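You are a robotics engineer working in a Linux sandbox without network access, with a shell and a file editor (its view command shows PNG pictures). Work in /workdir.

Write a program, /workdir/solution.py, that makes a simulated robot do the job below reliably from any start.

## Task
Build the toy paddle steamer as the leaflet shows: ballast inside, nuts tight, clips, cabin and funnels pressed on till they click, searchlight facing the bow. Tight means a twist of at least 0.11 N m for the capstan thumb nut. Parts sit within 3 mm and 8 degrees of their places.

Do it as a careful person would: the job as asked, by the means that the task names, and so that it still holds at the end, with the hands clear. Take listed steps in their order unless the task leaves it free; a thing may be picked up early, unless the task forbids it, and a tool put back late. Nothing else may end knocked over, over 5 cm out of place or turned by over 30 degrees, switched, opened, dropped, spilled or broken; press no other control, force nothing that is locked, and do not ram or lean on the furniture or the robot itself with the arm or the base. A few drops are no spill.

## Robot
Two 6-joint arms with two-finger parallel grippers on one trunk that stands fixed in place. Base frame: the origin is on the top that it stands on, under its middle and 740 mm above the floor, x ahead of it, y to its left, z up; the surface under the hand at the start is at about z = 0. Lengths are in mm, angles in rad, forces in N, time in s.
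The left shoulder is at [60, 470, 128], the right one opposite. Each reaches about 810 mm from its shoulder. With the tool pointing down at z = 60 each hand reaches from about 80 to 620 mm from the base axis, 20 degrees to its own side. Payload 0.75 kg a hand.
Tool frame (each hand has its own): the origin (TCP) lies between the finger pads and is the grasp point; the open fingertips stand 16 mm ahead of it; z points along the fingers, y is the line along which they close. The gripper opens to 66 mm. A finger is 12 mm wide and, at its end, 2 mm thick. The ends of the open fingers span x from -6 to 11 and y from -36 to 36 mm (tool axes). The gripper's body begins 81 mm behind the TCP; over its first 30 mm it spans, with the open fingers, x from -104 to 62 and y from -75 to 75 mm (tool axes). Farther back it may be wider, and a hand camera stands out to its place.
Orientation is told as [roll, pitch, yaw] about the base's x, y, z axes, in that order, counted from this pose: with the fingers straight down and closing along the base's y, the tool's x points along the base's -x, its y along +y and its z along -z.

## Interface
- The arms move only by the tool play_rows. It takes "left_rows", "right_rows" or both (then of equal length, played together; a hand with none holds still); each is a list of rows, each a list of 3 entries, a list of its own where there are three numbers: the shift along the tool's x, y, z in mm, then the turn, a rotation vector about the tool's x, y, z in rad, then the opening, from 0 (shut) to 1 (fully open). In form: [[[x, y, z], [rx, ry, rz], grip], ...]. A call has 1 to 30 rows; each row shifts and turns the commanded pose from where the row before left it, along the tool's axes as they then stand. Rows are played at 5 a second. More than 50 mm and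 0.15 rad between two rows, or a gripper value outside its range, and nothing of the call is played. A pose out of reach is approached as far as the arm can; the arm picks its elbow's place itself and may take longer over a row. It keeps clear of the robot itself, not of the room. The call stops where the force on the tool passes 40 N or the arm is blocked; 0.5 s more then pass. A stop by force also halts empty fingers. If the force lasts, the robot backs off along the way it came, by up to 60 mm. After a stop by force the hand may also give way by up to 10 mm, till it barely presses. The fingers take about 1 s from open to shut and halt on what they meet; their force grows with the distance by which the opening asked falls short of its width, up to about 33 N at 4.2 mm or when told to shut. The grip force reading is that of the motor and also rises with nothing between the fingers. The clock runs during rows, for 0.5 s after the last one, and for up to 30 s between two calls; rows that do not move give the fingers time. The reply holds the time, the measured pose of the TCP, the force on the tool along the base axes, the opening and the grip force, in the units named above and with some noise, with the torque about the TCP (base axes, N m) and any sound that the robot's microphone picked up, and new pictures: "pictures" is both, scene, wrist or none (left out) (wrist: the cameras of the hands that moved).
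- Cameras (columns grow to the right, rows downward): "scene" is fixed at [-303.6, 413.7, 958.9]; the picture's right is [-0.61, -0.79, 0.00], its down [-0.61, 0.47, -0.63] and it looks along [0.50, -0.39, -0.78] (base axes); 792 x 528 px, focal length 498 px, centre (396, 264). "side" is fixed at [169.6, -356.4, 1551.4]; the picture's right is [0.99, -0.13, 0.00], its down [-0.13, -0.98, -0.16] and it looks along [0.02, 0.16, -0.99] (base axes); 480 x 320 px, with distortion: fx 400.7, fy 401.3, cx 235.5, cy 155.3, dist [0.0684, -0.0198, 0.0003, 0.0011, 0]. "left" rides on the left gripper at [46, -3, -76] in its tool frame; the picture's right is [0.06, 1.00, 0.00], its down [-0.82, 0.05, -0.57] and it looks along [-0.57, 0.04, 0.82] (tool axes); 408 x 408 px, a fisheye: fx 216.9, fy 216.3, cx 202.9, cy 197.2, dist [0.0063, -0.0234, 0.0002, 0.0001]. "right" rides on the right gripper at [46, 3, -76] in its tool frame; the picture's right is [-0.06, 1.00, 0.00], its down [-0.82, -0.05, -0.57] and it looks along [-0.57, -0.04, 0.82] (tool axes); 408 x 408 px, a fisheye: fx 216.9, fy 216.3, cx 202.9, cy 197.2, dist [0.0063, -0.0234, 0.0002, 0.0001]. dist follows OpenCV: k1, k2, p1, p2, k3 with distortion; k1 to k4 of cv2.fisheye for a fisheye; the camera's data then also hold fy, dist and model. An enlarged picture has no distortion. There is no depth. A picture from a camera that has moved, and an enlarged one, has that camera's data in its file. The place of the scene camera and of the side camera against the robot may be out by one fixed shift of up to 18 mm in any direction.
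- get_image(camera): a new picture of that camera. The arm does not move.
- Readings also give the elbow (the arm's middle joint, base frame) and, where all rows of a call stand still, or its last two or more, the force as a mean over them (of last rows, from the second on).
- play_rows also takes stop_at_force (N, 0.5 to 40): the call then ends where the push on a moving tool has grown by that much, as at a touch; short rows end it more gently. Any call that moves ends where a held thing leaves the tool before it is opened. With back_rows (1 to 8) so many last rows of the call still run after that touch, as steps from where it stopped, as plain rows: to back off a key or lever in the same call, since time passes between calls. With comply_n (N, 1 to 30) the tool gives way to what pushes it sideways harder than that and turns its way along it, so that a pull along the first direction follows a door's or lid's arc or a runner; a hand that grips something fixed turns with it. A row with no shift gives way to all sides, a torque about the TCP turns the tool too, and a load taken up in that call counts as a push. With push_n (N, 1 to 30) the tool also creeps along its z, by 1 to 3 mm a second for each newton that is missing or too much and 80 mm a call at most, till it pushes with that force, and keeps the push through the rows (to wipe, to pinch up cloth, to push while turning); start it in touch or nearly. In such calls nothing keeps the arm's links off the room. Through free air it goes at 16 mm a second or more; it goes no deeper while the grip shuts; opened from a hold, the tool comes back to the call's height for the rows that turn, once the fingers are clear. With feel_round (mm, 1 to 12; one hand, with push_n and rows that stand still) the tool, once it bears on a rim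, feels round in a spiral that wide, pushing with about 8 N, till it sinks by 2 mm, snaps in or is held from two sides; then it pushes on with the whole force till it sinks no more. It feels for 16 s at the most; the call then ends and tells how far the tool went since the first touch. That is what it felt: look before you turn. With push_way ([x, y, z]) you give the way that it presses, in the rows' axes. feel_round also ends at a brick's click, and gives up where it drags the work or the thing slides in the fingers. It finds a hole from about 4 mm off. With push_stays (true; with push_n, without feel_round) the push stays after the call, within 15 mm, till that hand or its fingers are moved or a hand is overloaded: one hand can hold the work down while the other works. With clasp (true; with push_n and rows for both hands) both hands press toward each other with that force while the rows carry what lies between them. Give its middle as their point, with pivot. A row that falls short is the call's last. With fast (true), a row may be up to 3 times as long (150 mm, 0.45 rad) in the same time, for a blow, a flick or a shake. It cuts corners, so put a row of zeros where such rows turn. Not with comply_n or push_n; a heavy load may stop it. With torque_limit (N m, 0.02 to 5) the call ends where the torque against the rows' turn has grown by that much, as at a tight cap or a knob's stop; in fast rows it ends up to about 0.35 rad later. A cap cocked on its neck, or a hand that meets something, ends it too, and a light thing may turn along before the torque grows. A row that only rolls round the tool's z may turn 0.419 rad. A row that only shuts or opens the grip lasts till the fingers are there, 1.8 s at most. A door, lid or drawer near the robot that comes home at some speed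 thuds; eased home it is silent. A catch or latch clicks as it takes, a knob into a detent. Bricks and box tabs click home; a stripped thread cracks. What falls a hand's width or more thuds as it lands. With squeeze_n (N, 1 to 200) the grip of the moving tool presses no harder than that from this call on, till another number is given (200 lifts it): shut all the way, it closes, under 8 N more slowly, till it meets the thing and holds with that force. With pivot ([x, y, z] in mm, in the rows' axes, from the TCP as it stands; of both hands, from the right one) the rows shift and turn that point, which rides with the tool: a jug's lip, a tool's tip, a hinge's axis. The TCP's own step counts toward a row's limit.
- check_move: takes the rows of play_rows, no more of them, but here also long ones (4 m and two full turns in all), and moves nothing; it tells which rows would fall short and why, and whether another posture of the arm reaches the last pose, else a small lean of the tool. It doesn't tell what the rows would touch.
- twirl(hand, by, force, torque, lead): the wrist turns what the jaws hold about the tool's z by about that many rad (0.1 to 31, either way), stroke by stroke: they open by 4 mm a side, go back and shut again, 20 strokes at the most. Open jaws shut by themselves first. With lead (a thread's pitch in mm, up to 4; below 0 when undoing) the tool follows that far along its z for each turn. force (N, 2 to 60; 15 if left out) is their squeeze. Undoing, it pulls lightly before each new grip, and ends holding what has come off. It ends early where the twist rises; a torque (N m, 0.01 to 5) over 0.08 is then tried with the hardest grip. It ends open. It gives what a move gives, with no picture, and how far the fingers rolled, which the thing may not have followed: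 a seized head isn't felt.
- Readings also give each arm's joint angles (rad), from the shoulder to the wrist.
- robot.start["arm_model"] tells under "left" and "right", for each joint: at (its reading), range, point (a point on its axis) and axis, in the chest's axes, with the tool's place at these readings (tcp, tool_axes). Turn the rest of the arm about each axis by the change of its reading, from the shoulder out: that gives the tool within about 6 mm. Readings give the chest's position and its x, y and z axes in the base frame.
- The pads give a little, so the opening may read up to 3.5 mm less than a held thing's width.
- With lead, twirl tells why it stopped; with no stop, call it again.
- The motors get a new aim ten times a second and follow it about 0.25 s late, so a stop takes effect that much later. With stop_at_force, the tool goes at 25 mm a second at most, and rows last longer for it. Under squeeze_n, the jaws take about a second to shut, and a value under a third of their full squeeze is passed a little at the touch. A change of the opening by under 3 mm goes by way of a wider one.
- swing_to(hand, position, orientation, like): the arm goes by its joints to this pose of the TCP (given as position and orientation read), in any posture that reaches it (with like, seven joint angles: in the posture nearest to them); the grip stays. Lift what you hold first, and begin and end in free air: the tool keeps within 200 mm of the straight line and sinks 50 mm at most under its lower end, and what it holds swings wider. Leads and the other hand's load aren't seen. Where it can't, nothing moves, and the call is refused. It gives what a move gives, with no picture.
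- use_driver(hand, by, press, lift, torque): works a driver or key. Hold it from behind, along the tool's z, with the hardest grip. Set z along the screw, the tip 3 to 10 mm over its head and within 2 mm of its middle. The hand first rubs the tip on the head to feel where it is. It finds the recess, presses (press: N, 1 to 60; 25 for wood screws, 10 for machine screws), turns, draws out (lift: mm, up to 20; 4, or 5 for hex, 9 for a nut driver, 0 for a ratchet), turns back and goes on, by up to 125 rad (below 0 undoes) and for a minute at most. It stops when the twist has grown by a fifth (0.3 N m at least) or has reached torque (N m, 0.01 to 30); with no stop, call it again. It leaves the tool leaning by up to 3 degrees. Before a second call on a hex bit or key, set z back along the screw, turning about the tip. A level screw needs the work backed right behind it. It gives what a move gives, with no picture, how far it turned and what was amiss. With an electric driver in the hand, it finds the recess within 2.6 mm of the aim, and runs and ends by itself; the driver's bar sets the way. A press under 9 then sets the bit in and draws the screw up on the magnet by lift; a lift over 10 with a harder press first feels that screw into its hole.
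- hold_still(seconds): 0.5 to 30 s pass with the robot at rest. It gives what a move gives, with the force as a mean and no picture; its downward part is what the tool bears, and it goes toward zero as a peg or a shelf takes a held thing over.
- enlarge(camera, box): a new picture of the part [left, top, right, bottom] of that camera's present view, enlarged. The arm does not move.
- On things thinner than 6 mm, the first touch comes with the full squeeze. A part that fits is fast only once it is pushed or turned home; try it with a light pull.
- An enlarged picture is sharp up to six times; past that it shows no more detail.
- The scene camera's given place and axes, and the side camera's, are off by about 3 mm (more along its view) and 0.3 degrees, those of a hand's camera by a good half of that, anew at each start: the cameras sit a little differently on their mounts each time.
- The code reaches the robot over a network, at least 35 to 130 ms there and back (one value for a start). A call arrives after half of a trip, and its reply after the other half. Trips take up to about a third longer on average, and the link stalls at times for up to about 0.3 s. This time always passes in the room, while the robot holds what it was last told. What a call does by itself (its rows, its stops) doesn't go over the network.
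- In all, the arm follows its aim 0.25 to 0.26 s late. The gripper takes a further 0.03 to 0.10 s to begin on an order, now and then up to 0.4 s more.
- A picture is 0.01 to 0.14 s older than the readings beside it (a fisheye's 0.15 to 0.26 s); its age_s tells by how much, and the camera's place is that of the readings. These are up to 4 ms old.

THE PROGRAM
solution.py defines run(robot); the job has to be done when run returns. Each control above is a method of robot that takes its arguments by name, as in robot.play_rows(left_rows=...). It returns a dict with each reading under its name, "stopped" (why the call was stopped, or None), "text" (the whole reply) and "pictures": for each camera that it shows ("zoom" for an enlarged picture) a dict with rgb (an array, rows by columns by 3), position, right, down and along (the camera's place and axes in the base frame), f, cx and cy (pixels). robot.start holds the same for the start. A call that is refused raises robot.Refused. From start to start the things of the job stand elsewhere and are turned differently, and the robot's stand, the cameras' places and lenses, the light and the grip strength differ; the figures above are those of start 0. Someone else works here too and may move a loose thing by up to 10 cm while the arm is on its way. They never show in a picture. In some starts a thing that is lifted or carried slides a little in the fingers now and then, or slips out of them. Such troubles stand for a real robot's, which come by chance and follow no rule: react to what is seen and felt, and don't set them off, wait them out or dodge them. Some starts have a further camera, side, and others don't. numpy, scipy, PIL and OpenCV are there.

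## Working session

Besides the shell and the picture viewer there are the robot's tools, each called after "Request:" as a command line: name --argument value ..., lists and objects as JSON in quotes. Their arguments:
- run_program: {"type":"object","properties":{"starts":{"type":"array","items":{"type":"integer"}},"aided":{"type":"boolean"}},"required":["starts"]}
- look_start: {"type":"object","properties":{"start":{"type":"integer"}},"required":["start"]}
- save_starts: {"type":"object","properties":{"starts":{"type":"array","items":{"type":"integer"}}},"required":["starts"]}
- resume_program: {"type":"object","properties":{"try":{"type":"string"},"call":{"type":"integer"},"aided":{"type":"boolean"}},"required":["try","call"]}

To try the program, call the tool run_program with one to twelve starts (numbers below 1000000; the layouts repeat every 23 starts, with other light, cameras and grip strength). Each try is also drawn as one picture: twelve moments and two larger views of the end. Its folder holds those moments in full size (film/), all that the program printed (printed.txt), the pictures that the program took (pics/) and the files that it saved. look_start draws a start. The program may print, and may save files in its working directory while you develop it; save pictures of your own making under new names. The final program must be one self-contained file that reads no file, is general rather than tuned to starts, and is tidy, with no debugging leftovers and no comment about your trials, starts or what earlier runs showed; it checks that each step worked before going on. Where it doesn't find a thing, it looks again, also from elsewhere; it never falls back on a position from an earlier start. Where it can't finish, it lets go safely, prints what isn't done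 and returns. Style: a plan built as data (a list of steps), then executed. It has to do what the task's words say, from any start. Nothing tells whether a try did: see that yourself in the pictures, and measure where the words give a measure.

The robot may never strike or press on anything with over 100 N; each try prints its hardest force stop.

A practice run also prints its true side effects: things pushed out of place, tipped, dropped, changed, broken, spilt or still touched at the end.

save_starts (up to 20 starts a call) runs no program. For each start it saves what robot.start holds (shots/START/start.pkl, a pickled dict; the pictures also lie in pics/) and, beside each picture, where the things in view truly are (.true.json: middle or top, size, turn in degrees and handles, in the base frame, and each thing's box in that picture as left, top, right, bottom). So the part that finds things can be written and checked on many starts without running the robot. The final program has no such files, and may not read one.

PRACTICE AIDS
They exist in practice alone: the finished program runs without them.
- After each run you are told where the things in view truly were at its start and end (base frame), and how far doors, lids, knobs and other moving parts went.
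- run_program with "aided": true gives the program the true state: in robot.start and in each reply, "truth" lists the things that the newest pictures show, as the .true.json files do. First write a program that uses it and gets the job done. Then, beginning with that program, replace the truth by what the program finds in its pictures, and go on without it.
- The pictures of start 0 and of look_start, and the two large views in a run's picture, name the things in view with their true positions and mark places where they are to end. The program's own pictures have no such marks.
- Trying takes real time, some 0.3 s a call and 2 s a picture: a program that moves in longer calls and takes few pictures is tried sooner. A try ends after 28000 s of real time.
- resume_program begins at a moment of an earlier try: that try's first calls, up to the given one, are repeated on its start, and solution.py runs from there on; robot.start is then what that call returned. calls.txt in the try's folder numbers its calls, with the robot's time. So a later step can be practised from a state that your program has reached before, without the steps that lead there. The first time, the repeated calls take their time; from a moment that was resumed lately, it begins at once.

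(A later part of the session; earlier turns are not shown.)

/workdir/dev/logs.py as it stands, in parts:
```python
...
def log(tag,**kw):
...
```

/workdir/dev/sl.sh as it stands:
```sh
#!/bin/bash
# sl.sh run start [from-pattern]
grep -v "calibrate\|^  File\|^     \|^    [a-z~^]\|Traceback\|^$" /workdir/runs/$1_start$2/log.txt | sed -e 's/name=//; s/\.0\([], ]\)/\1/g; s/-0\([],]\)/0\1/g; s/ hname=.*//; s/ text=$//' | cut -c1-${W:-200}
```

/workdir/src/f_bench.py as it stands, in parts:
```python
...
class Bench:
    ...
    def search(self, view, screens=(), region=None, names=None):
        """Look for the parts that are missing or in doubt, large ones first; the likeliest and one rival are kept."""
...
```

Request:
run_program --starts '[7,8,10,13,2,5]'

```text
start 7: the program ran to its end; ended at 1201 s after 767 calls; force stops 8, the hardest at 52 N; side effects: none; picture: runs/022_start7/film.png
truly, at the start (base frame, mm): toy boat hull middle [255.0, -77.0, 29.0], turned 80.0 degrees; ballast weight middle [381.0, 59.0, 8.0], turned 78.0 degrees; paddle wheel middle [287.0, 338.0, 33.0], turned -90.0 degrees; boat deck middle [440.0, 263.0, 15.0], turned -90.0 degrees; life ring middle [250.0, -317.0, 15.0], turned -90.0 degrees; life ring middle [250.0, -381.0, 15.0], turned -90.0 degrees; wheelhouse middle [588.0, -336.0, 14.0], turned -43.0 degrees; wheelhouse roof middle [568.0, -483.0, 11.0], turned -146.0 degrees; searchlight middle [482.0, -491.0, 20.0], turned -84.0 degrees; funnel crown middle [377.0, -63.0, 7.0], turned -110.0 degrees; funnel crown middle [305.0, -425.0, 11.0], turned 5.0 degrees; mast middle [390.0, -509.0, 56.0], turned -90.0 degrees; lookout basket middle [335.0, -331.0, 11.0], turned 158.0 degrees; pennant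 middle [220.0, -443.0, 14.0], turned 16.0 degrees; bearing clip middle [130.0, 203.0, 8.0], turned -45.0 degrees; bearing clip middle [458.0, 47.0, 8.0], turned -46.0 degrees
truly, at the end (base frame, mm): toy boat hull middle [241.0, -67.0, 29.0], turned 82.0 degrees; ballast weight middle [381.0, 59.0, 8.0], turned 78.0 degrees; paddle wheel middle [287.0, 338.0, 33.0], turned -90.0 degrees; boat deck middle [246.0, -28.0, 51.0], turned 82.0 degrees; life ring middle [250.0, -317.0, 15.0], turned -90.0 degrees; life ring middle [250.0, -381.0, 15.0], turned -90.0 degrees; wheelhouse middle [588.0, -336.0, 14.0], turned -43.0 degrees; wheelhouse roof middle [568.0, -483.0, 11.0], turned -146.0 degrees; searchlight middle [482.0, -491.0, 20.0], turned -84.0 degrees; funnel crown middle [377.0, -63.0, 7.0], turned -110.0 degrees; funnel crown middle [305.0, -425.0, 11.0], turned 5.0 degrees; mast middle [390.0, -509.0, 56.0], turned -90.0 degrees; lookout basket middle [335.0, -331.0, 11.0], turned 158.0 degrees; pennant middle [220.0, -443.0, 14.0], turned 16.0 degrees; bearing clip middle [130.0, 203.0, 8.0], turned -45.0 degrees; bearing clip middle [458.0, 47.0, 8.0], turned -46.0 degrees
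FAILED Trouble('the wheelhouse cannot be brought to its place') (2203, 'do')
cpu 34 mem 253

start 8: the program ran to its end; ended at 1776 s after 1163 calls; force stops 1, the hardest at 42 N; side effects: none; picture: runs/022_start8/film.png
truly, at the start (base frame, mm): toy boat hull middle [318.0, -130.0, 29.0], turned -156.0 degrees; ballast weight middle [382.0, 59.0, 8.0], turned -63.0 degrees; paddle wheel middle [223.0, 62.0, 29.0], turned -132.0 degrees; boat deck middle [440.0, 263.0, 15.0], turned -90.0 degrees; life ring middle [250.0, -317.0, 15.0], turned -90.0 degrees; life ring middle [250.0, -381.0, 15.0], turned -90.0 degrees; wheelhouse middle [161.0, -616.0, 14.0], turned -166.0 degrees; wheelhouse roof middle [554.0, -372.0, 11.0], turned 97.0 degrees; searchlight middle [321.0, -656.0, 16.0], turned 142.0 degrees; funnel crown middle [249.0, -511.0, 11.0], turned 129.0 degrees; funnel crown middle [631.0, -410.0, 7.0], turned -80.0 degrees; mast middle [390.0, -509.0, 56.0], turned -90.0 degrees; lookout basket middle [221.0, -596.0, 7.0], turned 78.0 degrees; pennant middle [138.0, -357.0, 9.0], turned 12.0 degrees; bearing clip middle [67.0, 265.0, 8.0], turned 58.0 degrees; bearing clip middle [259.0, 344.0, 12.0], turned 45.0 degrees
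truly, at the end (base frame, mm): toy boat hull middle [322.0, -147.0, 29.0], turned -162.0 degrees; ballast weight middle [382.0, 59.0, 8.0], turned -63.0 degrees; paddle wheel middle [223.0, 62.0, 29.0], turned -132.0 degrees; boat deck middle [284.0, -158.0, 51.0], turned -162.0 degrees; life ring middle [250.0, -317.0, 15.0], turned -90.0 degrees; life ring middle [250.0, -381.0, 15.0], turned -90.0 degrees; wheelhouse middle [339.0, -140.0, 93.0], turned -162.0 degrees; wheelhouse roof middle [340.0, -139.0, 112.0], turned 18.0 degrees; searchlight middle [340.0, -139.0, 128.0], turned -162.0 degrees; funnel crown middle [249.0, -511.0, 11.0], turned 129.0 degrees; funnel crown middle [284.0, -176.0, 152.0], turned -14.0 degrees; mast middle [183.0, -192.0, 96.0], turned -19.0 degrees; lookout basket middle [183.0, -192.0, 101.0], turned -139.0 degrees; pennant middle [194.0, -187.0, 134.0], turned -159.0 degrees; bearing clip middle [67.0, 265.0, 8.0], turned 58.0 degrees; bearing clip middle [260.0, 345.0, 12.0], turned 45.0 degrees
cpu 48 mem 256

start 10: the program ran to its end; ended at 1672 s after 1098 calls; force stops 1, the hardest at 40 N; side effects: none; picture: runs/022_start10/film.png
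truly, at the start (base frame, mm): toy boat hull middle [311.0, -31.0, 29.0], turned 84.0 degrees; ballast weight middle [453.0, 9.0, 8.0], turned 14.0 degrees; paddle wheel middle [289.0, 493.0, 29.0], turned 12.0 degrees; boat deck middle [429.0, 318.0, 15.0], turned -91.0 degrees; life ring middle [250.0, -267.0, 15.0], turned -90.0 degrees; life ring middle [250.0, -331.0, 15.0], turned -90.0 degrees; wheelhouse middle [676.0, -291.0, 14.0], turned 29.0 degrees; wheelhouse roof middle [446.0, -425.0, 15.0], turned -6.0 degrees; searchlight middle [479.0, -95.0, 16.0], turned 86.0 degrees; funnel crown middle [170.0, -333.0, 7.0], turned -178.0 degrees; funnel crown middle [159.0, -251.0, 7.0], turned -167.0 degrees; mast middle [390.0, -459.0, 56.0], turned -90.0 degrees; lookout basket middle [326.0, -295.0, 11.0], turned 145.0 degrees; pennant middle [330.0, -443.0, 13.0], turned -75.0 degrees; bearing clip middle [225.0, 230.0, 12.0], turned -1.0 degrees; bearing clip middle [439.0, 60.0, 8.0], turned 1.0 degrees
truly, at the end (base frame, mm): toy boat hull middle [314.0, -39.0, 29.0], turned 83.0 degrees; ballast weight middle [453.0, 9.0, 8.0], turned 14.0 degrees; paddle wheel middle [289.0, 493.0, 29.0], turned 12.0 degrees; boat deck middle [318.0, -1.0, 51.0], turned 83.0 degrees; life ring middle [251.0, -267.0, 15.0], turned -90.0 degrees; life ring middle [251.0, -331.0, 15.0], turned -90.0 degrees; wheelhouse middle [312.0, -57.0, 92.0], turned 84.0 degrees; wheelhouse roof middle [312.0, -57.0, 111.0], turned -6.0 degrees; searchlight middle [308.0, -19.0, 88.0], turned -54.0 degrees; funnel crown middle [170.0, -333.0, 7.0], turned -178.0 degrees; funnel crown middle [302.0, 8.0, 151.0], turned -178.0 degrees; mast middle [330.0, 105.0, 96.0],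 turned 56.0 degrees; lookout basket middle [329.0, 105.0, 101.0], turned 75.0 degrees; pennant middle [328.0, 93.0, 134.0], turned 82.0 degrees; bearing clip middle [225.0, 230.0, 12.0], turned -1.0 degrees; bearing clip middle [439.0, 60.0, 8.0], turned 1.0 degrees
cpu 47 mem 263

start 13: the program ran to its end; ended at 989 s after 620 calls; force stops 0; side effects: none; picture: runs/022_start13/film.png
truly, at the start (base frame, mm): toy boat hull middle [334.0, 94.0, 29.0], turned 1.0 degrees; ballast weight middle [169.0, 265.0, 8.0], turned 64.0 degrees; paddle wheel middle [232.0, 498.0, 33.0], turned -60.0 degrees; boat deck middle [429.0, 431.0, 15.0], turned -88.0 degrees; life ring middle [250.0, -167.0, 15.0], turned -90.0 degrees; life ring middle [250.0, -231.0, 15.0], turned -90.0 degrees; wheelhouse middle [417.0, -283.0, 18.0], turned 163.0 degrees; wheelhouse roof middle [564.0, -293.0, 11.0], turned 165.0 degrees; searchlight middle [539.0, -390.0, 16.0], turned 169.0 degrees; funnel crown middle [343.0, -258.0, 11.0], turned 137.0 degrees; funnel crown middle [473.0, -172.0, 11.0], turned 134.0 degrees; mast middle [390.0, -359.0, 56.0], turned -90.0 degrees; lookout basket middle [318.0, -114.0, 7.0], turned 143.0 degrees; pennant middle [105.0, -131.0, 9.0], turned -46.0 degrees; bearing clip middle [294.0, 393.0, 12.0], turned 55.0 degrees; bearing clip middle [611.0, 334.0, 8.0], turned 122.0 degrees
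truly, at the end (base frame, mm): toy boat hull middle [342.0, 96.0, 29.0], turned 1.0 degrees; ballast weight middle [169.0, 265.0, 8.0], turned 64.0 degrees; paddle wheel middle [232.0, 498.0, 33.0], turned -60.0 degrees; boat deck middle [360.0, 24.0, 44.0], turned 13.0 degrees; life ring middle [250.0, -167.0, 15.0], turned -90.0 degrees; life ring middle [250.0, -231.0, 15.0], turned -90.0 degrees; wheelhouse middle [417.0, -283.0, 18.0], turned 163.0 degrees; wheelhouse roof middle [564.0, -293.0, 11.0], turned 165.0 degrees; searchlight middle [539.0, -390.0, 16.0], turned 169.0 degrees; funnel crown middle [343.0, -258.0, 11.0], turned 137.0 degrees; funnel crown middle [473.0, -172.0, 11.0], turned 134.0 degrees; mast middle [390.0, -359.0, 56.0], turned -90.0 degrees; lookout basket middle [318.0, -114.0, 7.0], turned 143.0 degrees; pennant middle [105.0, -131.0, 9.0], turned -46.0 degrees; bearing clip middle [294.0, 393.0, 12.0], turned 55.0 degrees; bearing clip middle [611.0, 334.0, 8.0], turned 122.0 degrees
FAILED Lost('the deck slipped out of the fingers') (1571, 'check_hold')
cpu 25 mem 253

start 2: the program ran to its end; ended at 2239 s after 1395 calls; force stops 0; side effects: none; picture: runs/022_start2/film.png
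truly, at the start (base frame, mm): toy boat hull middle [342.0, 37.0, 29.0], turned -85.0 degrees; ballast weight middle [119.0, 199.0, 8.0], turned -45.0 degrees; paddle wheel middle [324.0, 327.0, 33.0], turned -155.0 degrees; boat deck middle [440.0, 363.0, 15.0], turned -90.0 degrees; life ring middle [250.0, -217.0, 15.0], turned -90.0 degrees; life ring middle [250.0, -281.0, 15.0], turned -90.0 degrees; wheelhouse middle [484.0, -113.0, 14.0], turned 69.0 degrees; wheelhouse roof middle [596.0, -255.0, 11.0], turned -35.0 degrees; searchlight middle [394.0, -324.0, 20.0], turned 40.0 degrees; funnel crown middle [471.0, -382.0, 11.0], turned 25.0 degrees; funnel crown middle [191.0, -60.0, 7.0], turned 31.0 degrees; mast middle [390.0, -409.0, 56.0], turned -90.0 degrees; lookout basket middle [614.0, -328.0, 7.0], turned 137.0 degrees; pennant middle [359.0, -497.0, 9.0], turned -169.0 degrees; bearing clip middle [71.0, 302.0, 8.0], turned 153.0 degrees; bearing clip middle [288.0, 501.0, 10.0], turned -97.0 degrees
truly, at the end (base frame, mm): toy boat hull middle [364.0, 23.0, 29.0], turned -101.0 degrees; ballast weight middle [119.0, 199.0, 8.0], turned -45.0 degrees; paddle wheel middle [324.0, 327.0, 33.0], turned -155.0 degrees; boat deck middle [357.0, -16.0, 51.0], turned -101.0 degrees; life ring middle [250.0, -217.0, 15.0], turned -90.0 degrees; life ring middle [250.0, -281.0, 15.0], turned -90.0 degrees; wheelhouse middle [364.0, 18.0, 102.0], turned 79.0 degrees; wheelhouse roof middle [596.0, -255.0, 11.0], turned -35.0 degrees; searchlight middle [394.0, -324.0, 20.0], turned 40.0 degrees; funnel crown middle [376.0, -27.0, 89.0], turned -63.0 degrees; funnel crown middle [372.0, -27.0, 102.0], turned 48.0 degrees; mast middle [390.0,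 -409.0, 56.0], turned -90.0 degrees; lookout basket middle [614.0, -328.0, 7.0], turned 137.0 degrees; pennant middle [359.0, -497.0, 9.0], turned -169.0 degrees; bearing clip middle [71.0, 302.0, 8.0], turned 153.0 degrees; bearing clip middle [288.0, 501.0, 10.0], turned -97.0 degrees
FAILED Trouble('the port crown cannot be brought to its place') (2203, 'do')
cpu 78 mem 245

start 5: the program ran to its end; ended at 499 s after 309 calls; force stops 0; side effects: boat deck is still touched; picture: runs/022_start5/film.png
truly, at the start (base frame, mm): toy boat hull middle [325.0, -25.0, 29.0], turned -90.0 degrees; ballast weight middle [337.0, 271.0, 12.0], turned -88.0 degrees; paddle wheel middle [48.0, 215.0, 29.0], turned -88.0 degrees; boat deck middle [425.0, 330.0, 15.0], turned -88.0 degrees; life ring middle [250.0, -267.0, 15.0], turned -90.0 degrees; life ring middle [250.0, -331.0, 15.0], turned -90.0 degrees; wheelhouse middle [466.0, -120.0, 14.0], turned -164.0 degrees; wheelhouse roof middle [626.0, -360.0, 11.0], turned 108.0 degrees; searchlight middle [288.0, -435.0, 20.0], turned 83.0 degrees; funnel crown middle [361.0, -528.0, 7.0], turned -90.0 degrees; funnel crown middle [462.0, -63.0, 7.0], turned -66.0 degrees; mast middle [390.0, -459.0, 56.0], turned -90.0 degrees; lookout basket middle [638.0, -267.0, 7.0], turned -85.0 degrees; pennant middle [268.0, -544.0, 9.0], turned -163.0 degrees; bearing clip middle [430.0, 81.0, 8.0], turned -21.0 degrees; bearing clip middle [189.0, 50.0, 8.0], turned 112.0 degrees
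truly, at the end (base frame, mm): toy boat hull middle [325.0, -32.0, 29.0], turned -87.0 degrees; ballast weight middle [337.0, 271.0, 12.0], turned -88.0 degrees; paddle wheel middle [48.0, 215.0, 29.0], turned -88.0 degrees; boat deck middle [328.0, -71.0, 75.0], turned -86.0 degrees; life ring middle [250.0, -267.0, 15.0], turned -90.0 degrees; life ring middle [250.0, -331.0, 15.0], turned -90.0 degrees; wheelhouse middle [466.0, -120.0, 14.0], turned -164.0 degrees; wheelhouse roof middle [626.0, -360.0, 11.0], turned 108.0 degrees; searchlight middle [288.0, -435.0, 20.0], turned 83.0 degrees; funnel crown middle [361.0, -528.0, 7.0], turned -90.0 degrees; funnel crown middle [462.0, -63.0, 7.0], turned -66.0 degrees; mast middle [390.0, -459.0, 56.0], turned -90.0 degrees; lookout basket middle [638.0, -267.0, 7.0], turned -85.0 degrees; pennant middle [268.0, -544.0, 9.0], turned -163.0 degrees; bearing clip middle [430.0, 81.0, 8.0], turned -21.0 degrees; bearing clip middle [189.0, 50.0, 8.0], turned 112.0 degrees
FAILED Trouble('the deck cannot be brought there as it is held') (1882, 'best_seat')
cpu 21 mem 264
```

```bash
cd /workdir; cat > dev/d1.py <<'EOF'
import sys,re
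def num(l,k): return eval(re.search(' '+k+r'=(\[.*?\]|\S+)',l).group(1))
for s in sys.argv[2:]:
    print('start',s);o=[]
    for l in open(f'/workdir/runs/{sys.argv[1]}_start{s}/log.txt'):
        if l.startswith('== step 7'): break
        w=l.split()
        if 'STOPPED' in l: o.append('STOP')
        if 'TEXT' in l: o.append('"'+l[8:].strip()[:int(60)]+'"')
        if not l.startswith('#'): continue
        if w[3]=='boat': m=num(l,'moved');o.append(f"b{m[0]:.1f},{m[1]:.1f},{m[5]*57.3:.0f}")
        if w[3]=='findboat': o.append('FB')
        if w[3]=='hover':
            o.append(w[0]);
        if w[3] in('hover','touch','more','wig','method0','method1','method2'):
            m=num(l,'miss');o.append(f"{w[3][0]}{w[3][6:]}({m[0]:.1f},{m[1]:.1f},{m[2]:.1f}|{m[5]:.1f})")
        if w[3]=='tap': m=num(l,'miss');o.append(f"t{m[2]:.0f}")
        if w[3]=='held' and any(x[0]=='#' for x in o): print('  ',' '.join(o[:-2] if o[-2][0]=='b' else o[:-1])[:300]);o=o[-2:] if o[-2][0]=='b' else o[-1:]
    print('  ',' '.join(o)[:300])
EOF
python3 dev/d1.py 022 7 8 10 13 2 5
```

```text
start 7
   b0.0,0.8,0 #45 h(0.7,0.0,3.4|0.0) t(0.4,0.0,1.1|0.0) "the left tool went since the first touch: [1.3, 0.6, -0.4]" m0(-1.7,-2.6,-16.0|-0.7)
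   b1.9,1.8,1 #54 h(-1.1,0.7,1.7|-0.1) t(0.3,1.4,-4.4|0.1) m(1.4,1.6,-12.4|0.1)
   b-1.0,1.9,1 #63 h(-1.1,-0.3,11.2|0.2) t(0.7,1.3,-0.2|0.2) t-1 m(0.3,-0.2,-5.7|0.1) w(0.1,-0.2,-6.4|0.2) m2(0.1,-0.2,-6.4|0.2)
   b-0.5,2.4,1 #76 h(0.5,0.7,2.1|-0.0) t(1.3,0.8,0.5|-0.0) "the left tool went since the first touch: [0.4, -1.5, -0.4]" m0(-1.0,0.4,-15.7|0.7)
   b-4.6,0.2,1 #85 h(0.8,-0.9,3.4|-0.1) t(2.8,0.6,-3.2|-0.1) m(2.6,1.0,-9.4|-0.0)
   b-1.4,5.3,0 #94 h(-1.5,0.7,7.0|-0.1) t(-3.4,1.0,3.0|-0.0) t3 t3 t1 t-2 m(-1.7,-0.1,-2.8|-0.0) w(-0.9,0.8,-7.8|0.2) m2(-0.9,0.8,-7.8|0.2)
   b0.2,-0.1,1 #113 h(-0.3,0.7,4.3|-0.1) t(-1.0,0.7,2.1|0.2) "the left tool went since the first touch: [-7.4, 1.6, -2.4]" m0(-2.2,7.9,-17.4|0.1)
   b-5.2,5.1,-0 #122 h(0.0,-0.6,3.8|0.1) t(1.0,-0.4,2.2|0.3) m1(-0.1,-1.0,-2.7|0.5) m(0.2,-0.8,-3.1|0.5)
   b1.0,2.2,1 #132 h(-0.4,-0.3,5.2|0.1) t(1.8,0.8,-6.7|-0.1) m(1.9,0.7,-11.8|-0.1)
   b-0.4,0.3,0 b0.2,-0.1,0 b-0.6,-0.5,-0
start 8
   b-0.0,0.6,0 b-0.3,-0.6,0 #52 h(-1.0,-0.0,9.1|-0.0) t(0.4,0.6,0.7|-0.1) t-2 m(0.2,0.0,-7.2|0.0) m2(0.2,0.0,-7.2|0.0)
   b0.4,-0.3,-1 b-0.5,-0.5,1 #65 h(-1.2,-1.1,6.2|0.2) t(-0.4,-1.1,-3.0|0.2) m(0.4,-0.5,-9.1|0.2)
   b0.2,-0.4,-1 b-0.6,-1.0,-0 #75 h(-0.3,0.0,4.9|0.0) t(0.7,-0.0,-3.5|0.0) m(1.3,0.0,-9.4|0.1)
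   b-0.5,0.1,-0 b-0.5,-0.8,1 #85 h(-0.8,-1.1,5.6|-0.1) t(0.7,-0.4,-3.6|-0.2) m(0.7,-0.2,-8.1|-0.1)
   b-0.5,-0.2,0 b-0.7,-1.1,0 #95 h(-0.3,-1.3,5.4|-0.1) t(-0.3,-1.4,-0.7|0.1) m(-1.0,-2.0,-4.1|0.1) STOP "the right tool went since the first touch: [-4.4, -4.0, -10." m0(5.3,-1.1,-15.9|-0.1)
   b-3.4,-0.2,0 b-0.4,-0.8,-0 #106 h(-0.9,-0.6,5.5|0.1) t(-1.5,-1.3,0.9|0.0) m1(-2.7,-1.5,0.9|-0.4)
   b0.3,-0.1,0 b-1.2,0.3,-1 #116 h(-1.0,0.1,5.4|-0.1) t(-1.7,-0.6,1.8|0.0) t2 t-3 m(0.7,0.0,-8.7|0.1) m2(0.7,0.0,-8.7|0.1)
   b2.2,0.7,0 b-1.0,0.2,-1 #131 h(-2.0,0.8,5.0|-0.1) t(-2.9,0.4,1.4|-0.0) STOP "the right tool went since the first touch: [-2.6, 3.9, -17.9" m0(-1.9,-4.5,-16.4|0.3)
   b2.4,6.6,1 b-1.6,-0.6,-0 #141 h(-0.8,-0.5,4.0|0.0) t(-1.1,-0.9,1.5|0.2) m1(-1.9,-1.0,1.7|0.3)
   b0.5,-0.6,1 b-1.2,0.9,-1 b-0.6,0.3,-0
start 10
   b1.2,-2.0,0 #45 h(-2.0,-1.3,2.4|0.2) t(-0.6,-0.1,0.7|0.1) t0 t4 t3 t3 t3 t4 t4 t4 t3 t3 t3 t4 t4 m2(0.4,-2.1,4.0|0.1)
   b-0.7,1.0,-0 #80 h(-0.1,0.3,9.4|-0.1) t(-0.1,0.2,-3.1|-0.0) m(0.2,0.4,-7.6|-0.0)
   b-0.4,-0.9,0 #89 h(-0.9,-0.1,6.2|-0.1) t(-0.2,0.5,-5.9|0.3) m(0.2,0.5,-11.6|0.3)
   b-0.3,-0.7,0 #98 h(-0.7,-0.4,6.9|0.1) t(-1.4,-0.8,1.3|0.0) t1 t-4 m(2.6,-0.2,-8.3|-0.4) m2(2.6,-0.2,-8.3|-0.4)
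   b-0.3,1.9,-1 #112 h(0.0,-1.6,3.1|0.2) t(-0.7,-0.8,1.1|0.1) STOP "the left tool went since the first touch: [0.3, -0.6, -17.0]" m0(-2.6,-1.4,-17.1|0.5)
   b1.9,-3.9,1 #121 h(0.5,-0.6,-1.9|-0.1) t(1.1,0.1,-1.9|-0.1) m(1.2,0.4,-5.6|-0.1) m1(0.7,-0.5,-9.0|0.1) m(1.2,-0.1,-12.5|0.1)
   b0.2,-0.3,0 #132 h(1.0,-0.6,1.9|0.2) t(2.6,0.9,-3.9|0.1) m(1.9,0.3,-6.2|0.1)
   b-0.7,2.1,0 #141 h(0.6,1.2,-3.5|-0.1) t(0.4,1.0,-2.1|-0.1) m(-0.6,1.3,-1.4|-0.1) "the left tool went since the first touch: [1.2, 1.9, -0.3]" m0(-1.1,-1.8,-17.0|-1.3)
   b1.3,-1.8,-1 #151 h(-2.0,-0.7,1.8|0.2) t(-2.9,-1.7,1.1|0.2) m1(-3.1,-2.8,1.2|0.6)
   b0.5,-1.2,0 b-0.1,-0.1,-0 b-0.6,-0.2,-0 b-0.3,-0.7,-0
start 13
   b-0.7,0.4,-0 b0.3,2.5,-0 #45 h(2.3,-1.7,4.3|0.1) t(1.7,-1.1,-0.8|-0.1) m(1.1,-0.8,-3.8|-0.1) "the left tool went since the first touch: [1.5, 4.0, -0.6]" m0(4.0,0.8,-17.1|-1.2)
   b-4.0,2.2,-1 b-2.8,2.5,-0 #56 h(0.8,-0.9,2.5|0.0) t(-0.2,0.1,2.0|0.0) m1(-0.5,-1.9,1.6|0.0)
   b-2.0,-1.2,0 b-0.1,2.0,0 #66 h(0.6,-0.4,5.2|0.2) t(-0.3,-1.6,1.5|-0.3) t2 t2 t2 t1 t2 t1 t2 t2 t2 t1 t1 t2 t1 m2(2.2,-2.7,1.5|0.3)
   b0.3,-0.9,-0 b-0.1,1.6,0 #102 h(0.8,-3.1,6.5|-0.0) t(-0.6,-1.5,1.4|-0.1) "the left tool went since the first touch: [-1.0, -4.3, -0.4]" m0(-1.7,-6.1,1.0|-0.2)
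   b3.8,-1.2,0 b0.3,1.8,-0 #112 h(1.8,-1.1,7.2|0.1) t(0.6,-0.1,1.4|-0.1) m1(1.6,-1.3,1.1|-0.1)
   b0.2,-0.9,-0 b-0.2,1.6,-0 #122 h(0.1,-1.1,2.1|-0.0) t(-0.7,-1.2,1.6|-0.1) t2 t2 t2 t2 t2 t2 t2 t2 t2 t2 t2 t2 t2 m2(1.4,-2.8,2.3|-0.1)
   b0.8,-1.0,-0 b-1.0,1.9,0 #158 h(0.4,0.3,7.8|-0.1) t(0.8,0.4,1.6|0.3) "the left tool went since the first touch: [-0.2, 2.1, -0.1]" m0(0.6,2.3,1.4|0.5)
   b-0.9,-1.7,0 b-2.8,2.1,0 #168 h(-0.2,-0.2,4.5|-0.1) t(-0.6,0.5,1.2|-0.1) m1(0.3,-1.2,1.4|-0.1)
   b-1.8,-0.8,-0 b-4.1,1.4,-0 #178 h(0.0,-2.0,6.0|-0.1) t(-0.1,-1.7,1.3|0.1) t1 t1 t1 t1 t1 t1 t1 t1 t1 t1 t1 t1 t1 m2(1.9,-1.4,1.4|-0.1)
   b-1.8,-0.8,0 b-0.1,1.2,-0 b-0.1,-1.0,-0 b0.6,1.1,-0 STOP
start 2
   b0.5,0.3,-0 #43 h(0.8,0.9,6.2|-0.0) t(2.1,0.7,2.6|-0.0) t3 t3 t2 t-1 m(-0.2,0.6,-2.8|-0.2) w(-1.3,-0.1,-6.5|-0.4) m2(-1.3,-0.1,-6.5|-0.4)
   b-0.3,2.9,-0 #62 h(0.5,-0.7,7.3|-0.1) t(-0.8,-1.6,-0.4|-0.0) "the left tool went since the first touch: [0.2, -2.4, -1.1]" m0(3.5,-1.3,-14.3|-0.1)
   b-1.0,-1.2,0 #71 h(1.3,0.9,5.1|-0.0) t(2.7,1.8,3.9|-0.0) m1(5.2,2.6,4.0|0.5)
   b0.1,-0.6,0 #80 h(0.6,0.2,-1.4|0.2) t(0.7,0.1,-10.7|0.1) m(0.0,-0.4,-12.4|0.2)
   b1.5,-0.5,0 #89 h(0.3,-0.3,1.1|0.2) t(-1.0,-1.1,-11.1|0.2) m(-1.1,-1.1,-12.8|0.2)
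   b0.4,0.4,0 #98 h(-0.6,0.8,6.5|0.0) t(-0.9,0.1,-6.1|-0.1) m(-0.3,0.4,-11.2|-0.1)
   b1.9,0.1,0 #107 h(0.8,-0.5,1.7|0.2) t(0.0,-1.1,-6.7|0.1) m(0.7,-0.8,-10.2|0.1)
   b0.8,0.1,0 #116 h(-0.6,0.6,5.1|-0.1) t(-1.9,-0.3,-1.5|-0.1) m(-2.1,-0.6,-7.0|-0.0)
   b0.7,1.3,0 #125 h(0.6,-0.5,3.1|-0.1) t(0.1,-0.5,-10.3|-0.0) m(-0.0,-0.8,-13.6|0.0)
   b1.1,-1.0,0 b0.1,-1.2,-0
start 5
   b1.4,-0.2,0 #46 h(-0.1,-0.1,3.5|-0.1) t(0.1,0.5,1.2|-0.1) m1(-2.0,0.4,-5.4|0.0) m(-1.5,0.7,-5.7|0.0)
   b1.9,0.1,1 #56 h(-0.3,-0.9,3.9|-0.1) t(-0.4,-1.9,-1.5|-0.0) m(-0.1,-1.6,-3.7|-0.1) t-3 m(-0.2,0.2,-3.2|0.2) w(0.5,0.6,-5.7|0.0) t-4 m(0.4,0.7,-6.0|-0.1) m2(0.4,0.7,-6.0|-0.1)
   b1.3,-3.4,1 #73 h(0.6,-0.7,7.8|-0.1) t(-0.2,-1.2,-5.8|-0.0) m(0.1,-1.1,-7.3|-0.0)
   b2.5,-1.3,1 #82 h(2.3,0.7,11.2|0.1) t(1.8,-0.2,2.5|0.2) m1(1.6,0.7,-7.1|0.4) m(0.8,-0.2,-8.2|0.3)
   b1.2,-0.1,1 #92 h(1.4,0.3,5.0|0.1) t(2.0,0.4,2.1|0.2) t1 t3 t1 t-0 t-0 t-2 m(-0.0,-0.7,-0.4|0.0) w(-0.0,-0.3,-4.0|-0.2) t-2 m(1.8,-0.2,-5.0|0.0) w(1.6,-0.7,-8.2|-0.0) m2(1.6,-0.7,-8.2|-0.0)
   b-0.3,-0.1,1 #119 h(-0.1,-0.1,2.5|0.2) t(0.7,-0.2,1.4|0.2) STOP "the left tool went since the first touch: [-9.2, 2.4, -14.7]" m0(-4.2,-8.4,-16.9|-0.1)
   b-7.4,0.5,0 #128 h(0.1,0.9,8.0|0.1) t(-0.2,-0.3,-3.2|-0.3) m(-0.1,-0.4,-11.8|-0.4)
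```

```bash
cd /workdir; python3 dev/lg.py 022_start13 56 57 66 67 022_start8 75 76 106 107 022_start2 71 72 98 99 w=1400
```

```text
(no output)
```

View /workdir/pics/m.png

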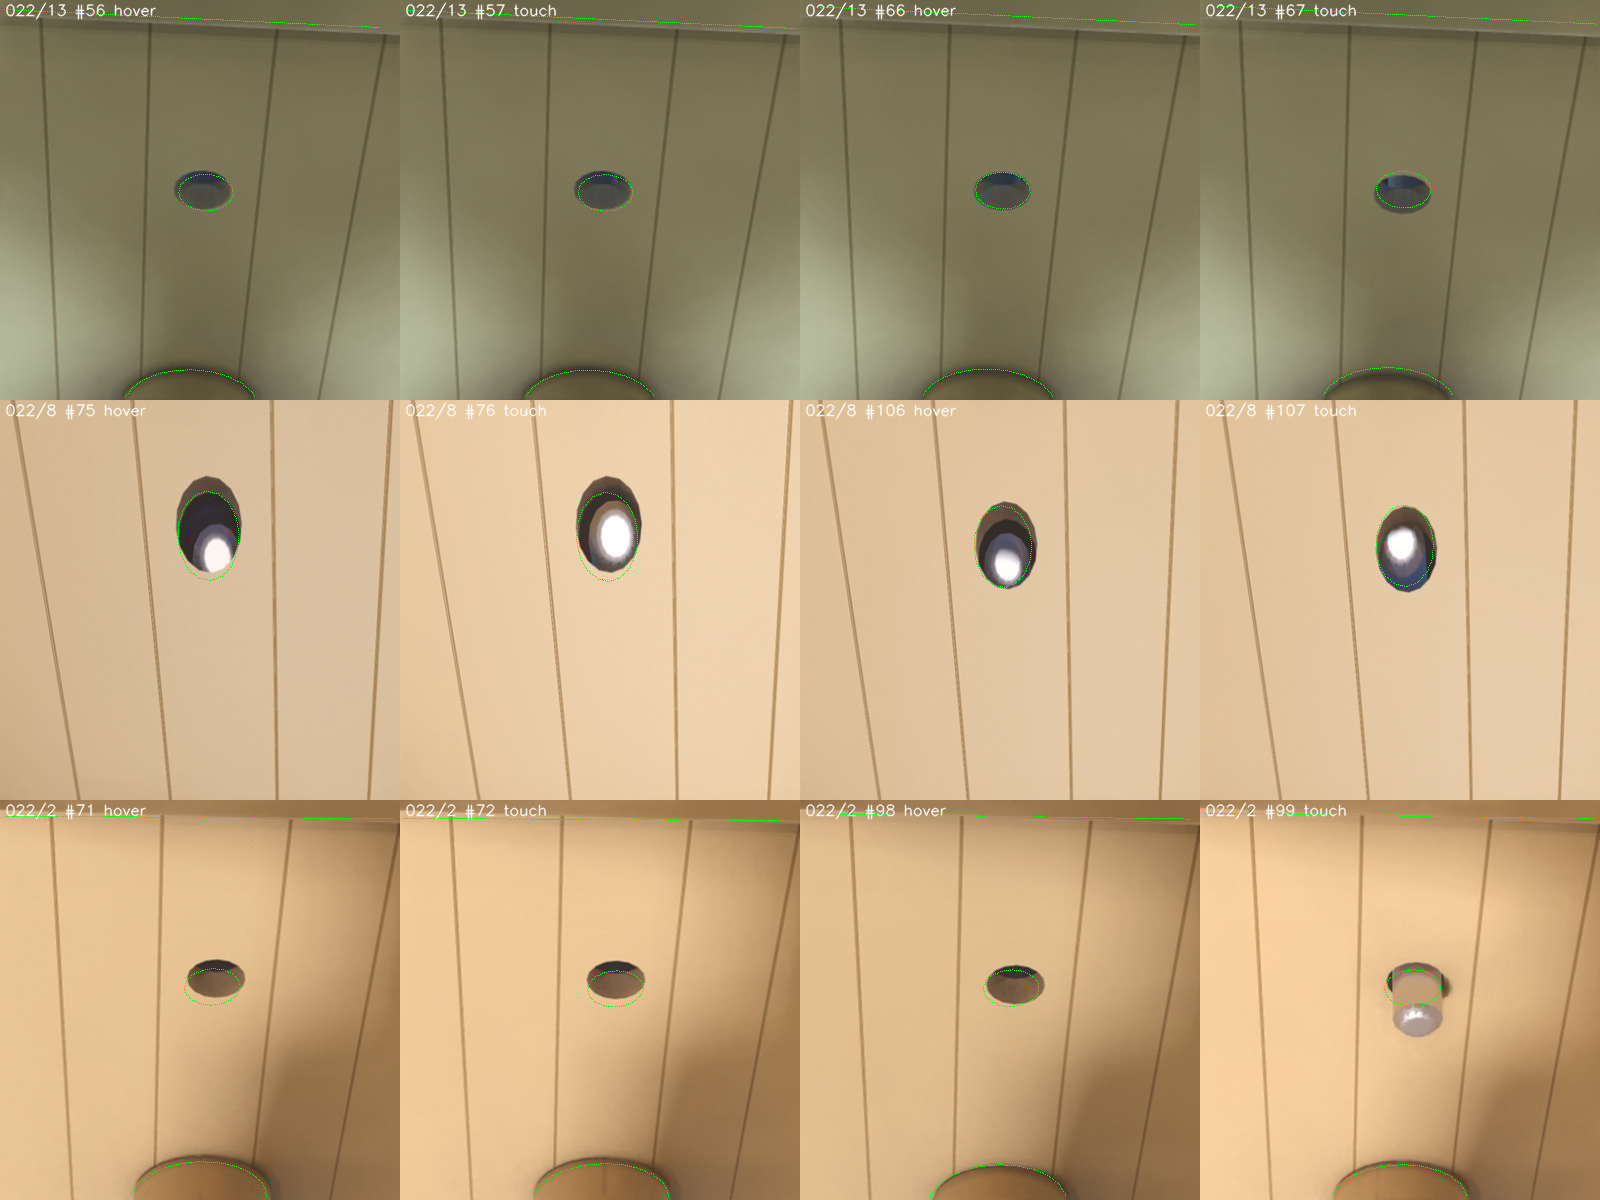

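```bash
cd /workdir; W=150 dev/sl.sh 022 13 | awk '/== step 4/,0' | sed -n '1,22p'; W=220 dev/sl.sh 022 13 | tail -14;  python3 dev/lg.py 022_start13 49 50 53 59 60 63 w=1500
```

```text
== step 4 deck call 82 t 142 cpu 16
#34 t142 c82 plan deck cost=0.09 lean=0 yaw=0 side=left at=[428.91,435.66,2.14] relay=None
#35 t150 c85 locate deck score=0.83 moved=[0.82,-1.78,0.55,0,0,0]
#36 t154 c88 close deck score=0.73 moved=[0.16,0.2,0.15,0,0,0]
#37 t160 c92 grip deck width=45.9 miss=[1.29,-0.07,0.73,0,0,0] shift=[-0.99,-0.2,0.2,0,0,0]
#38 t167 c95 boat support=0.99 moved=[-0.65,0.43,-0.46,0,0,0]
#39 t170 c97 boat support=0.98 moved=[0.27,2.55,-0.66,0,0,0]
#40 t173 c99 held deck support=[0.78,0.78] seen=266 moved=[-0.43,0.35,0.18,0,0,-0.01]
#41 t173 c99 mouth hull support=0 seen=0 moved=[0,0,0,0,0,0]
#42 t176 c102 held deck support=[0.77,0.77] seen=266 moved=[-0.01,0.1,0.07,0,0,0]
#43 t176 c102 mouth hull support=0 seen=0 moved=[0,0,0,0,0,0]
#44 t185 c108 trim tries=5 miss=[0,0.15,0,0.62,0.86,-0.11] above=4.29
#45 t185 c109 hover deck miss=[2.33,-1.69,4.29,-0.64,-0.84,0.11] force=[0.43,-0.05,-1.69]
#46 t187 c111 touch deck miss=[1.68,-1.12,-0.75,-0.17,-0.44,-0.13] force=[-0.72,1.21,1.99]
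#47 t189 c112 more miss=[1.1,-0.77,-3.77,0.18,-0.22,-0.13]
   TEXT the left tool went since the first touch: [1.5, 4, -0.6]
#48 t207 c114 method0 deck miss=[3.99,0.81,-17.1,-0.56,-0.28,-1.16] force=[0.43,-0.23,9.47]
#49 t214 c118 boat support=0.91 moved=[-4.01,2.2,0.21,0,0,-0.01]
#50 t217 c120 boat support=0.9 moved=[-2.77,2.52,-0.47,0,0,0]
#51 t219 c122 held deck support=[0.77,0.77] seen=264 moved=[-0.21,0.22,-1.07,-0.01,0,0]
#52 t219 c122 mouth hull support=0 seen=0 moved=[0,0,0,0,0,0]
#53 t222 c124 held deck support=[0.77,0.77] seen=265 moved=[0.01,-0.11,0.03,0,0,0]
#207 t954 c597 boat support=0.82 moved=[-1.75,-0.78,0.33,0,0,0]
#208 t957 c599 boat support=0.75 moved=[-0.1,1.16,-0.43,0,0,0]
#209 t959 c601 held deck support=[0.77,0.77] seen=267 moved=[-0.18,0.17,0.04,0,0,0]
#210 t959 c601 mouth hull support=0 seen=0 moved=[0,0,0,0,0,0]
#211 t963 c604 held deck support=[0.78,0.78] seen=267 moved=[0.1,0.1,0.05,0,0,0]
#212 t963 c604 mouth hull support=0 seen=0 moved=[0,0,0,0,0,0]
#213 t966 c606 trim tries=1 miss=[0.25,-0.23,0,0.09,-0.04,-0.14] above=4.51
#214 t968 c608 dip deck miss=[0.06,0.09,0.87,0.43,0.44,0]
#215 t972 c610 dip deck miss=[0.32,-0.31,0.89,0.42,0.32,0.05]
#216 t978 c613 dip deck miss=[0.62,-0.11,1.31,0.59,0.32,0.22]
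#217 t983 c617 boat support=0.82 moved=[-0.1,-1.04,0.25,0,0,0]
#218 t987 c619 boat support=0.74 moved=[0.55,1.12,-0.58,0,0,0]
   STOPPED play_rows stopped in row 7 (left hand): the held thing left the tool; the commanded pose is now the measured one [('left_position', [354.4, 96.9, 113.4]), ('left_force', [1.3, -1.6, 0.6]), ('left_joint angles'
<run_path>.Lost: the deck slipped out of the fingers
```

View /workdir/pics/m.png

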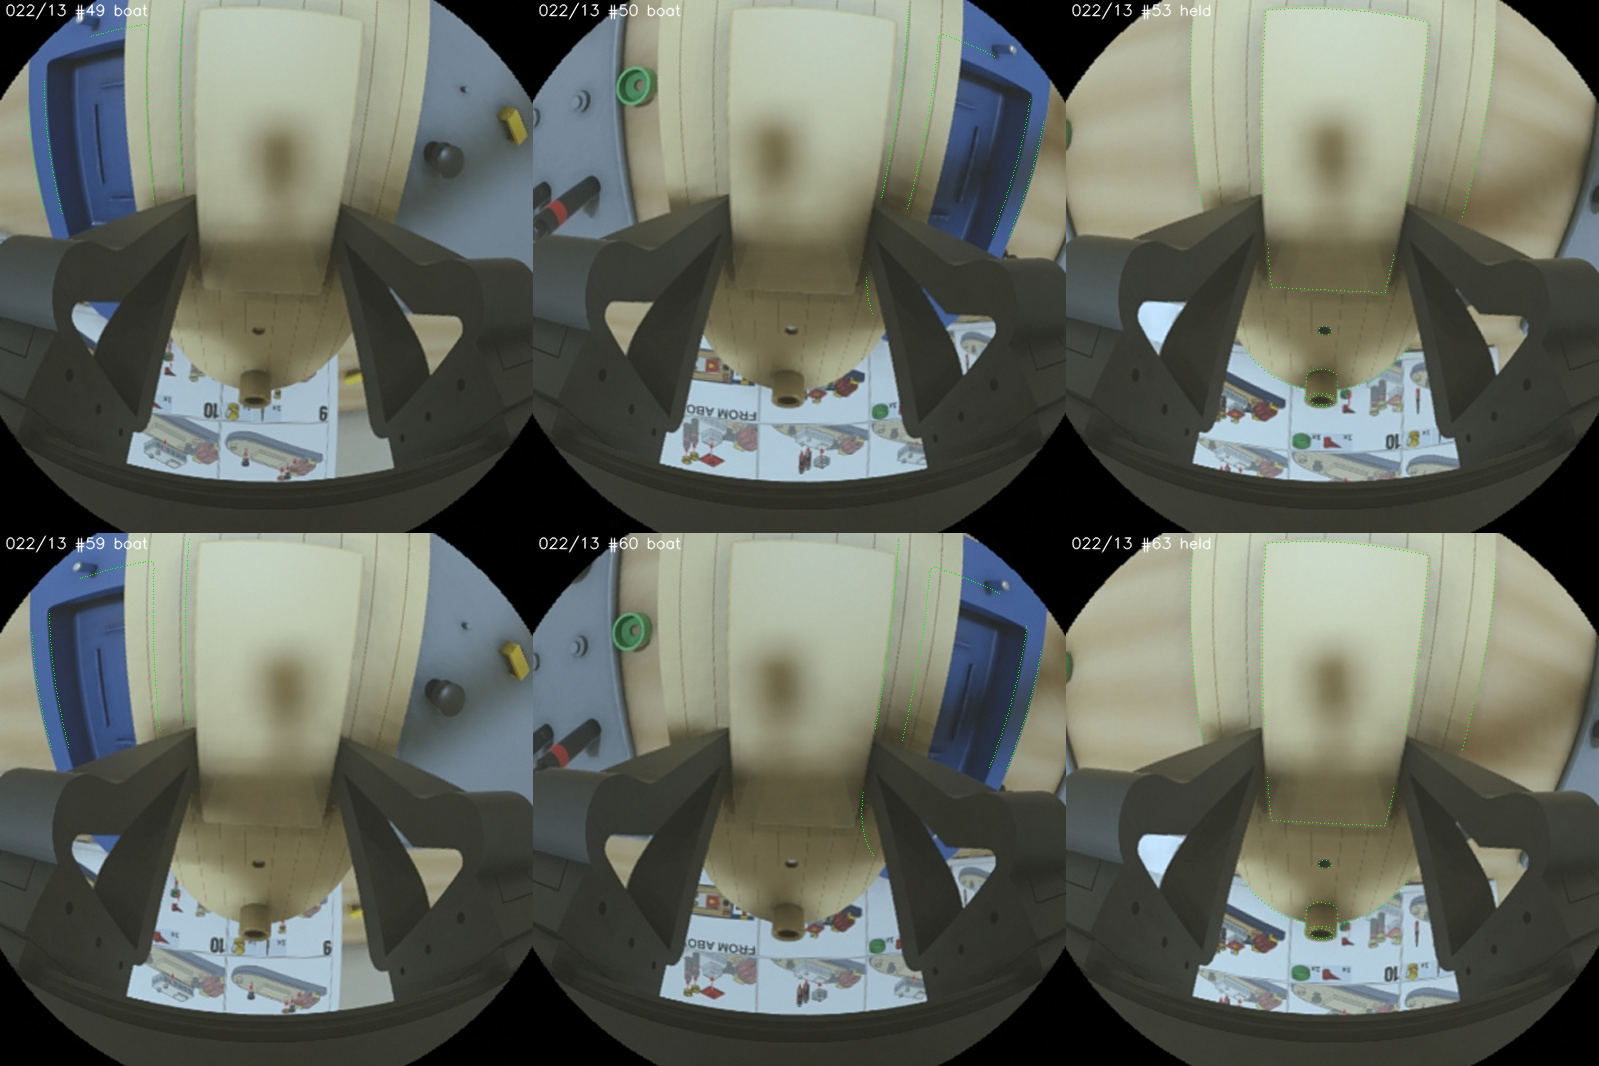

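```bash
cd /workdir; python3 dev/st.py 022 7 8 10 2 step=7,8,9,10,12,13,15,16,17,18,19 | cut -c1-250; grep -c "left the tool" runs/0*/log.txt | grep -v ":0"
```

```text
7 stern nut
    7 R0/0 |t7:0.6 (-1.5,0.3,-9) p4.3 T[0.06, 0.17, 0.12, 0.27, 0.28] S[0.91 0.9 -3.9 14]
    8 L8/-10> R0/0 |t8:0.6 (-0.4,-0.2,-5) p8.3 T[0.35, 0.44, 0.49] S[0.94 0.9 -0.7 2]
   10 R0/0 |t4:0.3 (-0.6,1.4,-9) p4.3 T[0.05, 0.14, 0.16, 0.25, 0.29] S[0.95 0.4 -0.3 5]
    2 L0/0 |t1:0.2 (1.0,-1.0,-6) p7.5 T[0.08, 0.17, 0.08, 0.19, 0.22] S[0.97 0.6 -0.5 1]
8 bow nut
    7 L14/30> L0/0 |t5:0.5 (-1.2,0.5,-7) p6.6 T[0.09, 0.14, 0.21, 0.29, 0.24] S[0.93 1.4 -5.7 13]
    8 L8/0> R0/0 |t4:0.5 (2.0,-0.5,1) (3.0,0.5,-6) p8.1 T[0.3, 0.33, 0.22] S[0.90 0.6 -3.8 11]
   10 L0/0 |t0:0.4 (0.5,0.0,1) (0.8,-0.1,-6) p8.1 T[0.25, 0.22, 0.34] S[0.90 2.0 -2.8 10]
    2 L8/-10> R0/0 |t3:0.4 (-0.9,0.4,-8) p5.9 T[0.25, 0.15, 0.08, 0.3, 0.24] S[0.90 1.0 -2.1 9]
9 cabin
    7 R0/0 !Missing('the cabin is not where it was') R0/0 |t2:0.3 (-1.1,0.1,-9) p-0.2 p-1.9* S[0.93 0.1 0.5 1]
    8 R1/0 |t2:0.4 (-0.8,0.5,-8) p0.4* S[0.89 0.2 0.5 1]
   10 R1/0 |t4:0.3 (-0.8,0.5,-10) p-1.8* S[0.92 0.2 0.3 1]
    2 R8/0> R9/10> L0/0 |t4:0.5 (-0.1,-0.1,-10) p-0.5* S[0.92 0.2 0.2 1]
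10 port funnel
    7 R0/0 |t9:0.7 (-0.0,-0.1,-10) p0.6* S[0.97 0.7 -1.9 1]
    8 R0/0 |t1:0.4 (0.8,-0.6,-2) (0.9,0.4,-9) p-1.6* S[0.95 0.5 -1.6 1]
   10 R0/-10 |t9:0.8 (1.4,-0.1,-10) p-0.7* S[0.93 0.7 -1.9 1]
    2 R1/-10 |t9:0.3 (0.8,0.7,-2) (0.9,0.4,-8) p0.2* S[0.92 0.2 -0.7 2]
12 wheelhouse
    7 R0/0 STOP:the force on the tool  !Trouble('the arm was stopped on its way') R0/0 STOP:the force on the tool  !Trouble('the arm was stopped on its way') R0/0 STOP:the force on the tool  !Trouble('the arm was stopped on its way') R0/0 STOP:the fo
    8 R0/0 |t2:0.4 (0.3,0.0,-7) p1.4 S[0.70 3.0 -1.3 3] S[0.85 0.8 -1.2 1]
   10 R5/-30 |t7:0.5 (0.4,0.8,-6) p1.5 S[0.85 0.4 0.2 1]
    2 R3/-20 |t7:0.2 (0.8,0.5,-7) p1.2* S[0.88 0.9 0.0 0]
13 port crown
    8 R1/-10 |t2:0.3 (0.4,0.2,-7) p2.3 S[0.96 1.7 -1.5 1]
   10 R1/-10 |t5:0.3 (0.2,-0.1,-8) p1.7 S[0.97 0.4 -3.1 1]
    2 R1/10 |t1:0.4 (-0.7,-0.4,-11) p-1.9 S[0.46 2.5 13.5 7] S[0.28 2.3 1.3 17] S[0.43 2.3 10.7 13] !Trouble('the port crown does not sit') R1/-10 |t1:0.0 (0.5,0.5,-10) p-0.9 S[0.53 2.1 9.7 17] S[0.37 3.4 7.4 17] S[0.40 3.0 2.0 5] !Trouble('the port 
15 roof
    8 R1/-10 |t6:0.4 (-0.2,0.4,-7) p-0.6* S[0.94 1.7 2.0 2]
   10 R0/0 |t3:0.5 (1.1,-0.3,-6) p0.2 S[0.88 1.2 1.6 1]
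16 mast
    8 R0/0 |t2:0.5 (-0.3,-0.1,-10) p2.4 S[0.99 0.5 -0.9 2]
   10 L4/-10 !Missing('the mast is not where it was') L1/-10 !Missing('the mast is not where it was') R12/40 R12/40 R12/40 |t3:0.4 (0.2,-0.5,-5) p0.8 S[1.01 1.2 -4.2 1]
17 searchlight
    8 R2/20 |t3:0.4 (0.5,-0.3,-7) p2.4 p2.3 p1.5 p0.5 |t7:0.4 (2.0,-1.2,-3) (1.3,-1.8,-3) (1.8,-2.0,-3) |t3:0.2 (-0.6,0.4,-8) p1.2 p0.5 p0.0 p-1.9 |t4:0.2 (0.9,1.2,-8) p1.2 p0.7 p0.6 p0.5 |t3:0.1 (0.8,-1.5,-8) p1.7 p1.3 p1.1 p0.9 STOP:the force on th
   10 R0/0 |t2:0.1 (1.2,-0.3,-8) p2.1 p1.7 p-0.9 STOP:the force on the tool  p-1.3 S[0.53 4.9 -6.3 13] S[0.51 5.1 -16.1 16] S[0.50 1.8 2.6 11]
18 basket
    8 R0/0 |t5:0.5 (-0.7,0.4,-8) p1.0 S[0.96 0.8 0.5 2]
   10 R8/30 |t9:0.3 (-0.6,-0.6,2) (-3.5,-0.2,2) (-3.6,0.2,2) |t3:0.4 (0.3,-1.8,-8) p2.6 S[0.97 1.1 -4.2 2]
19 pennant
    8 R2/20 |t1:0.3 (0.3,-0.7,-10) p5.0 p4.7 S[1.00 0.4 -2.5 3]
   10 R24/30 |t1:0.4 (0.6,-0.2,-9) p1.3 S[1.01 0.8 -1.9 1]
runs/021_start1/log.txt:1
runs/021_start2/log.txt:1
runs/021_start3/log.txt:1
runs/021_start5/log.txt:1
runs/021_start6/log.txt:1
runs/022_start13/log.txt:1
```

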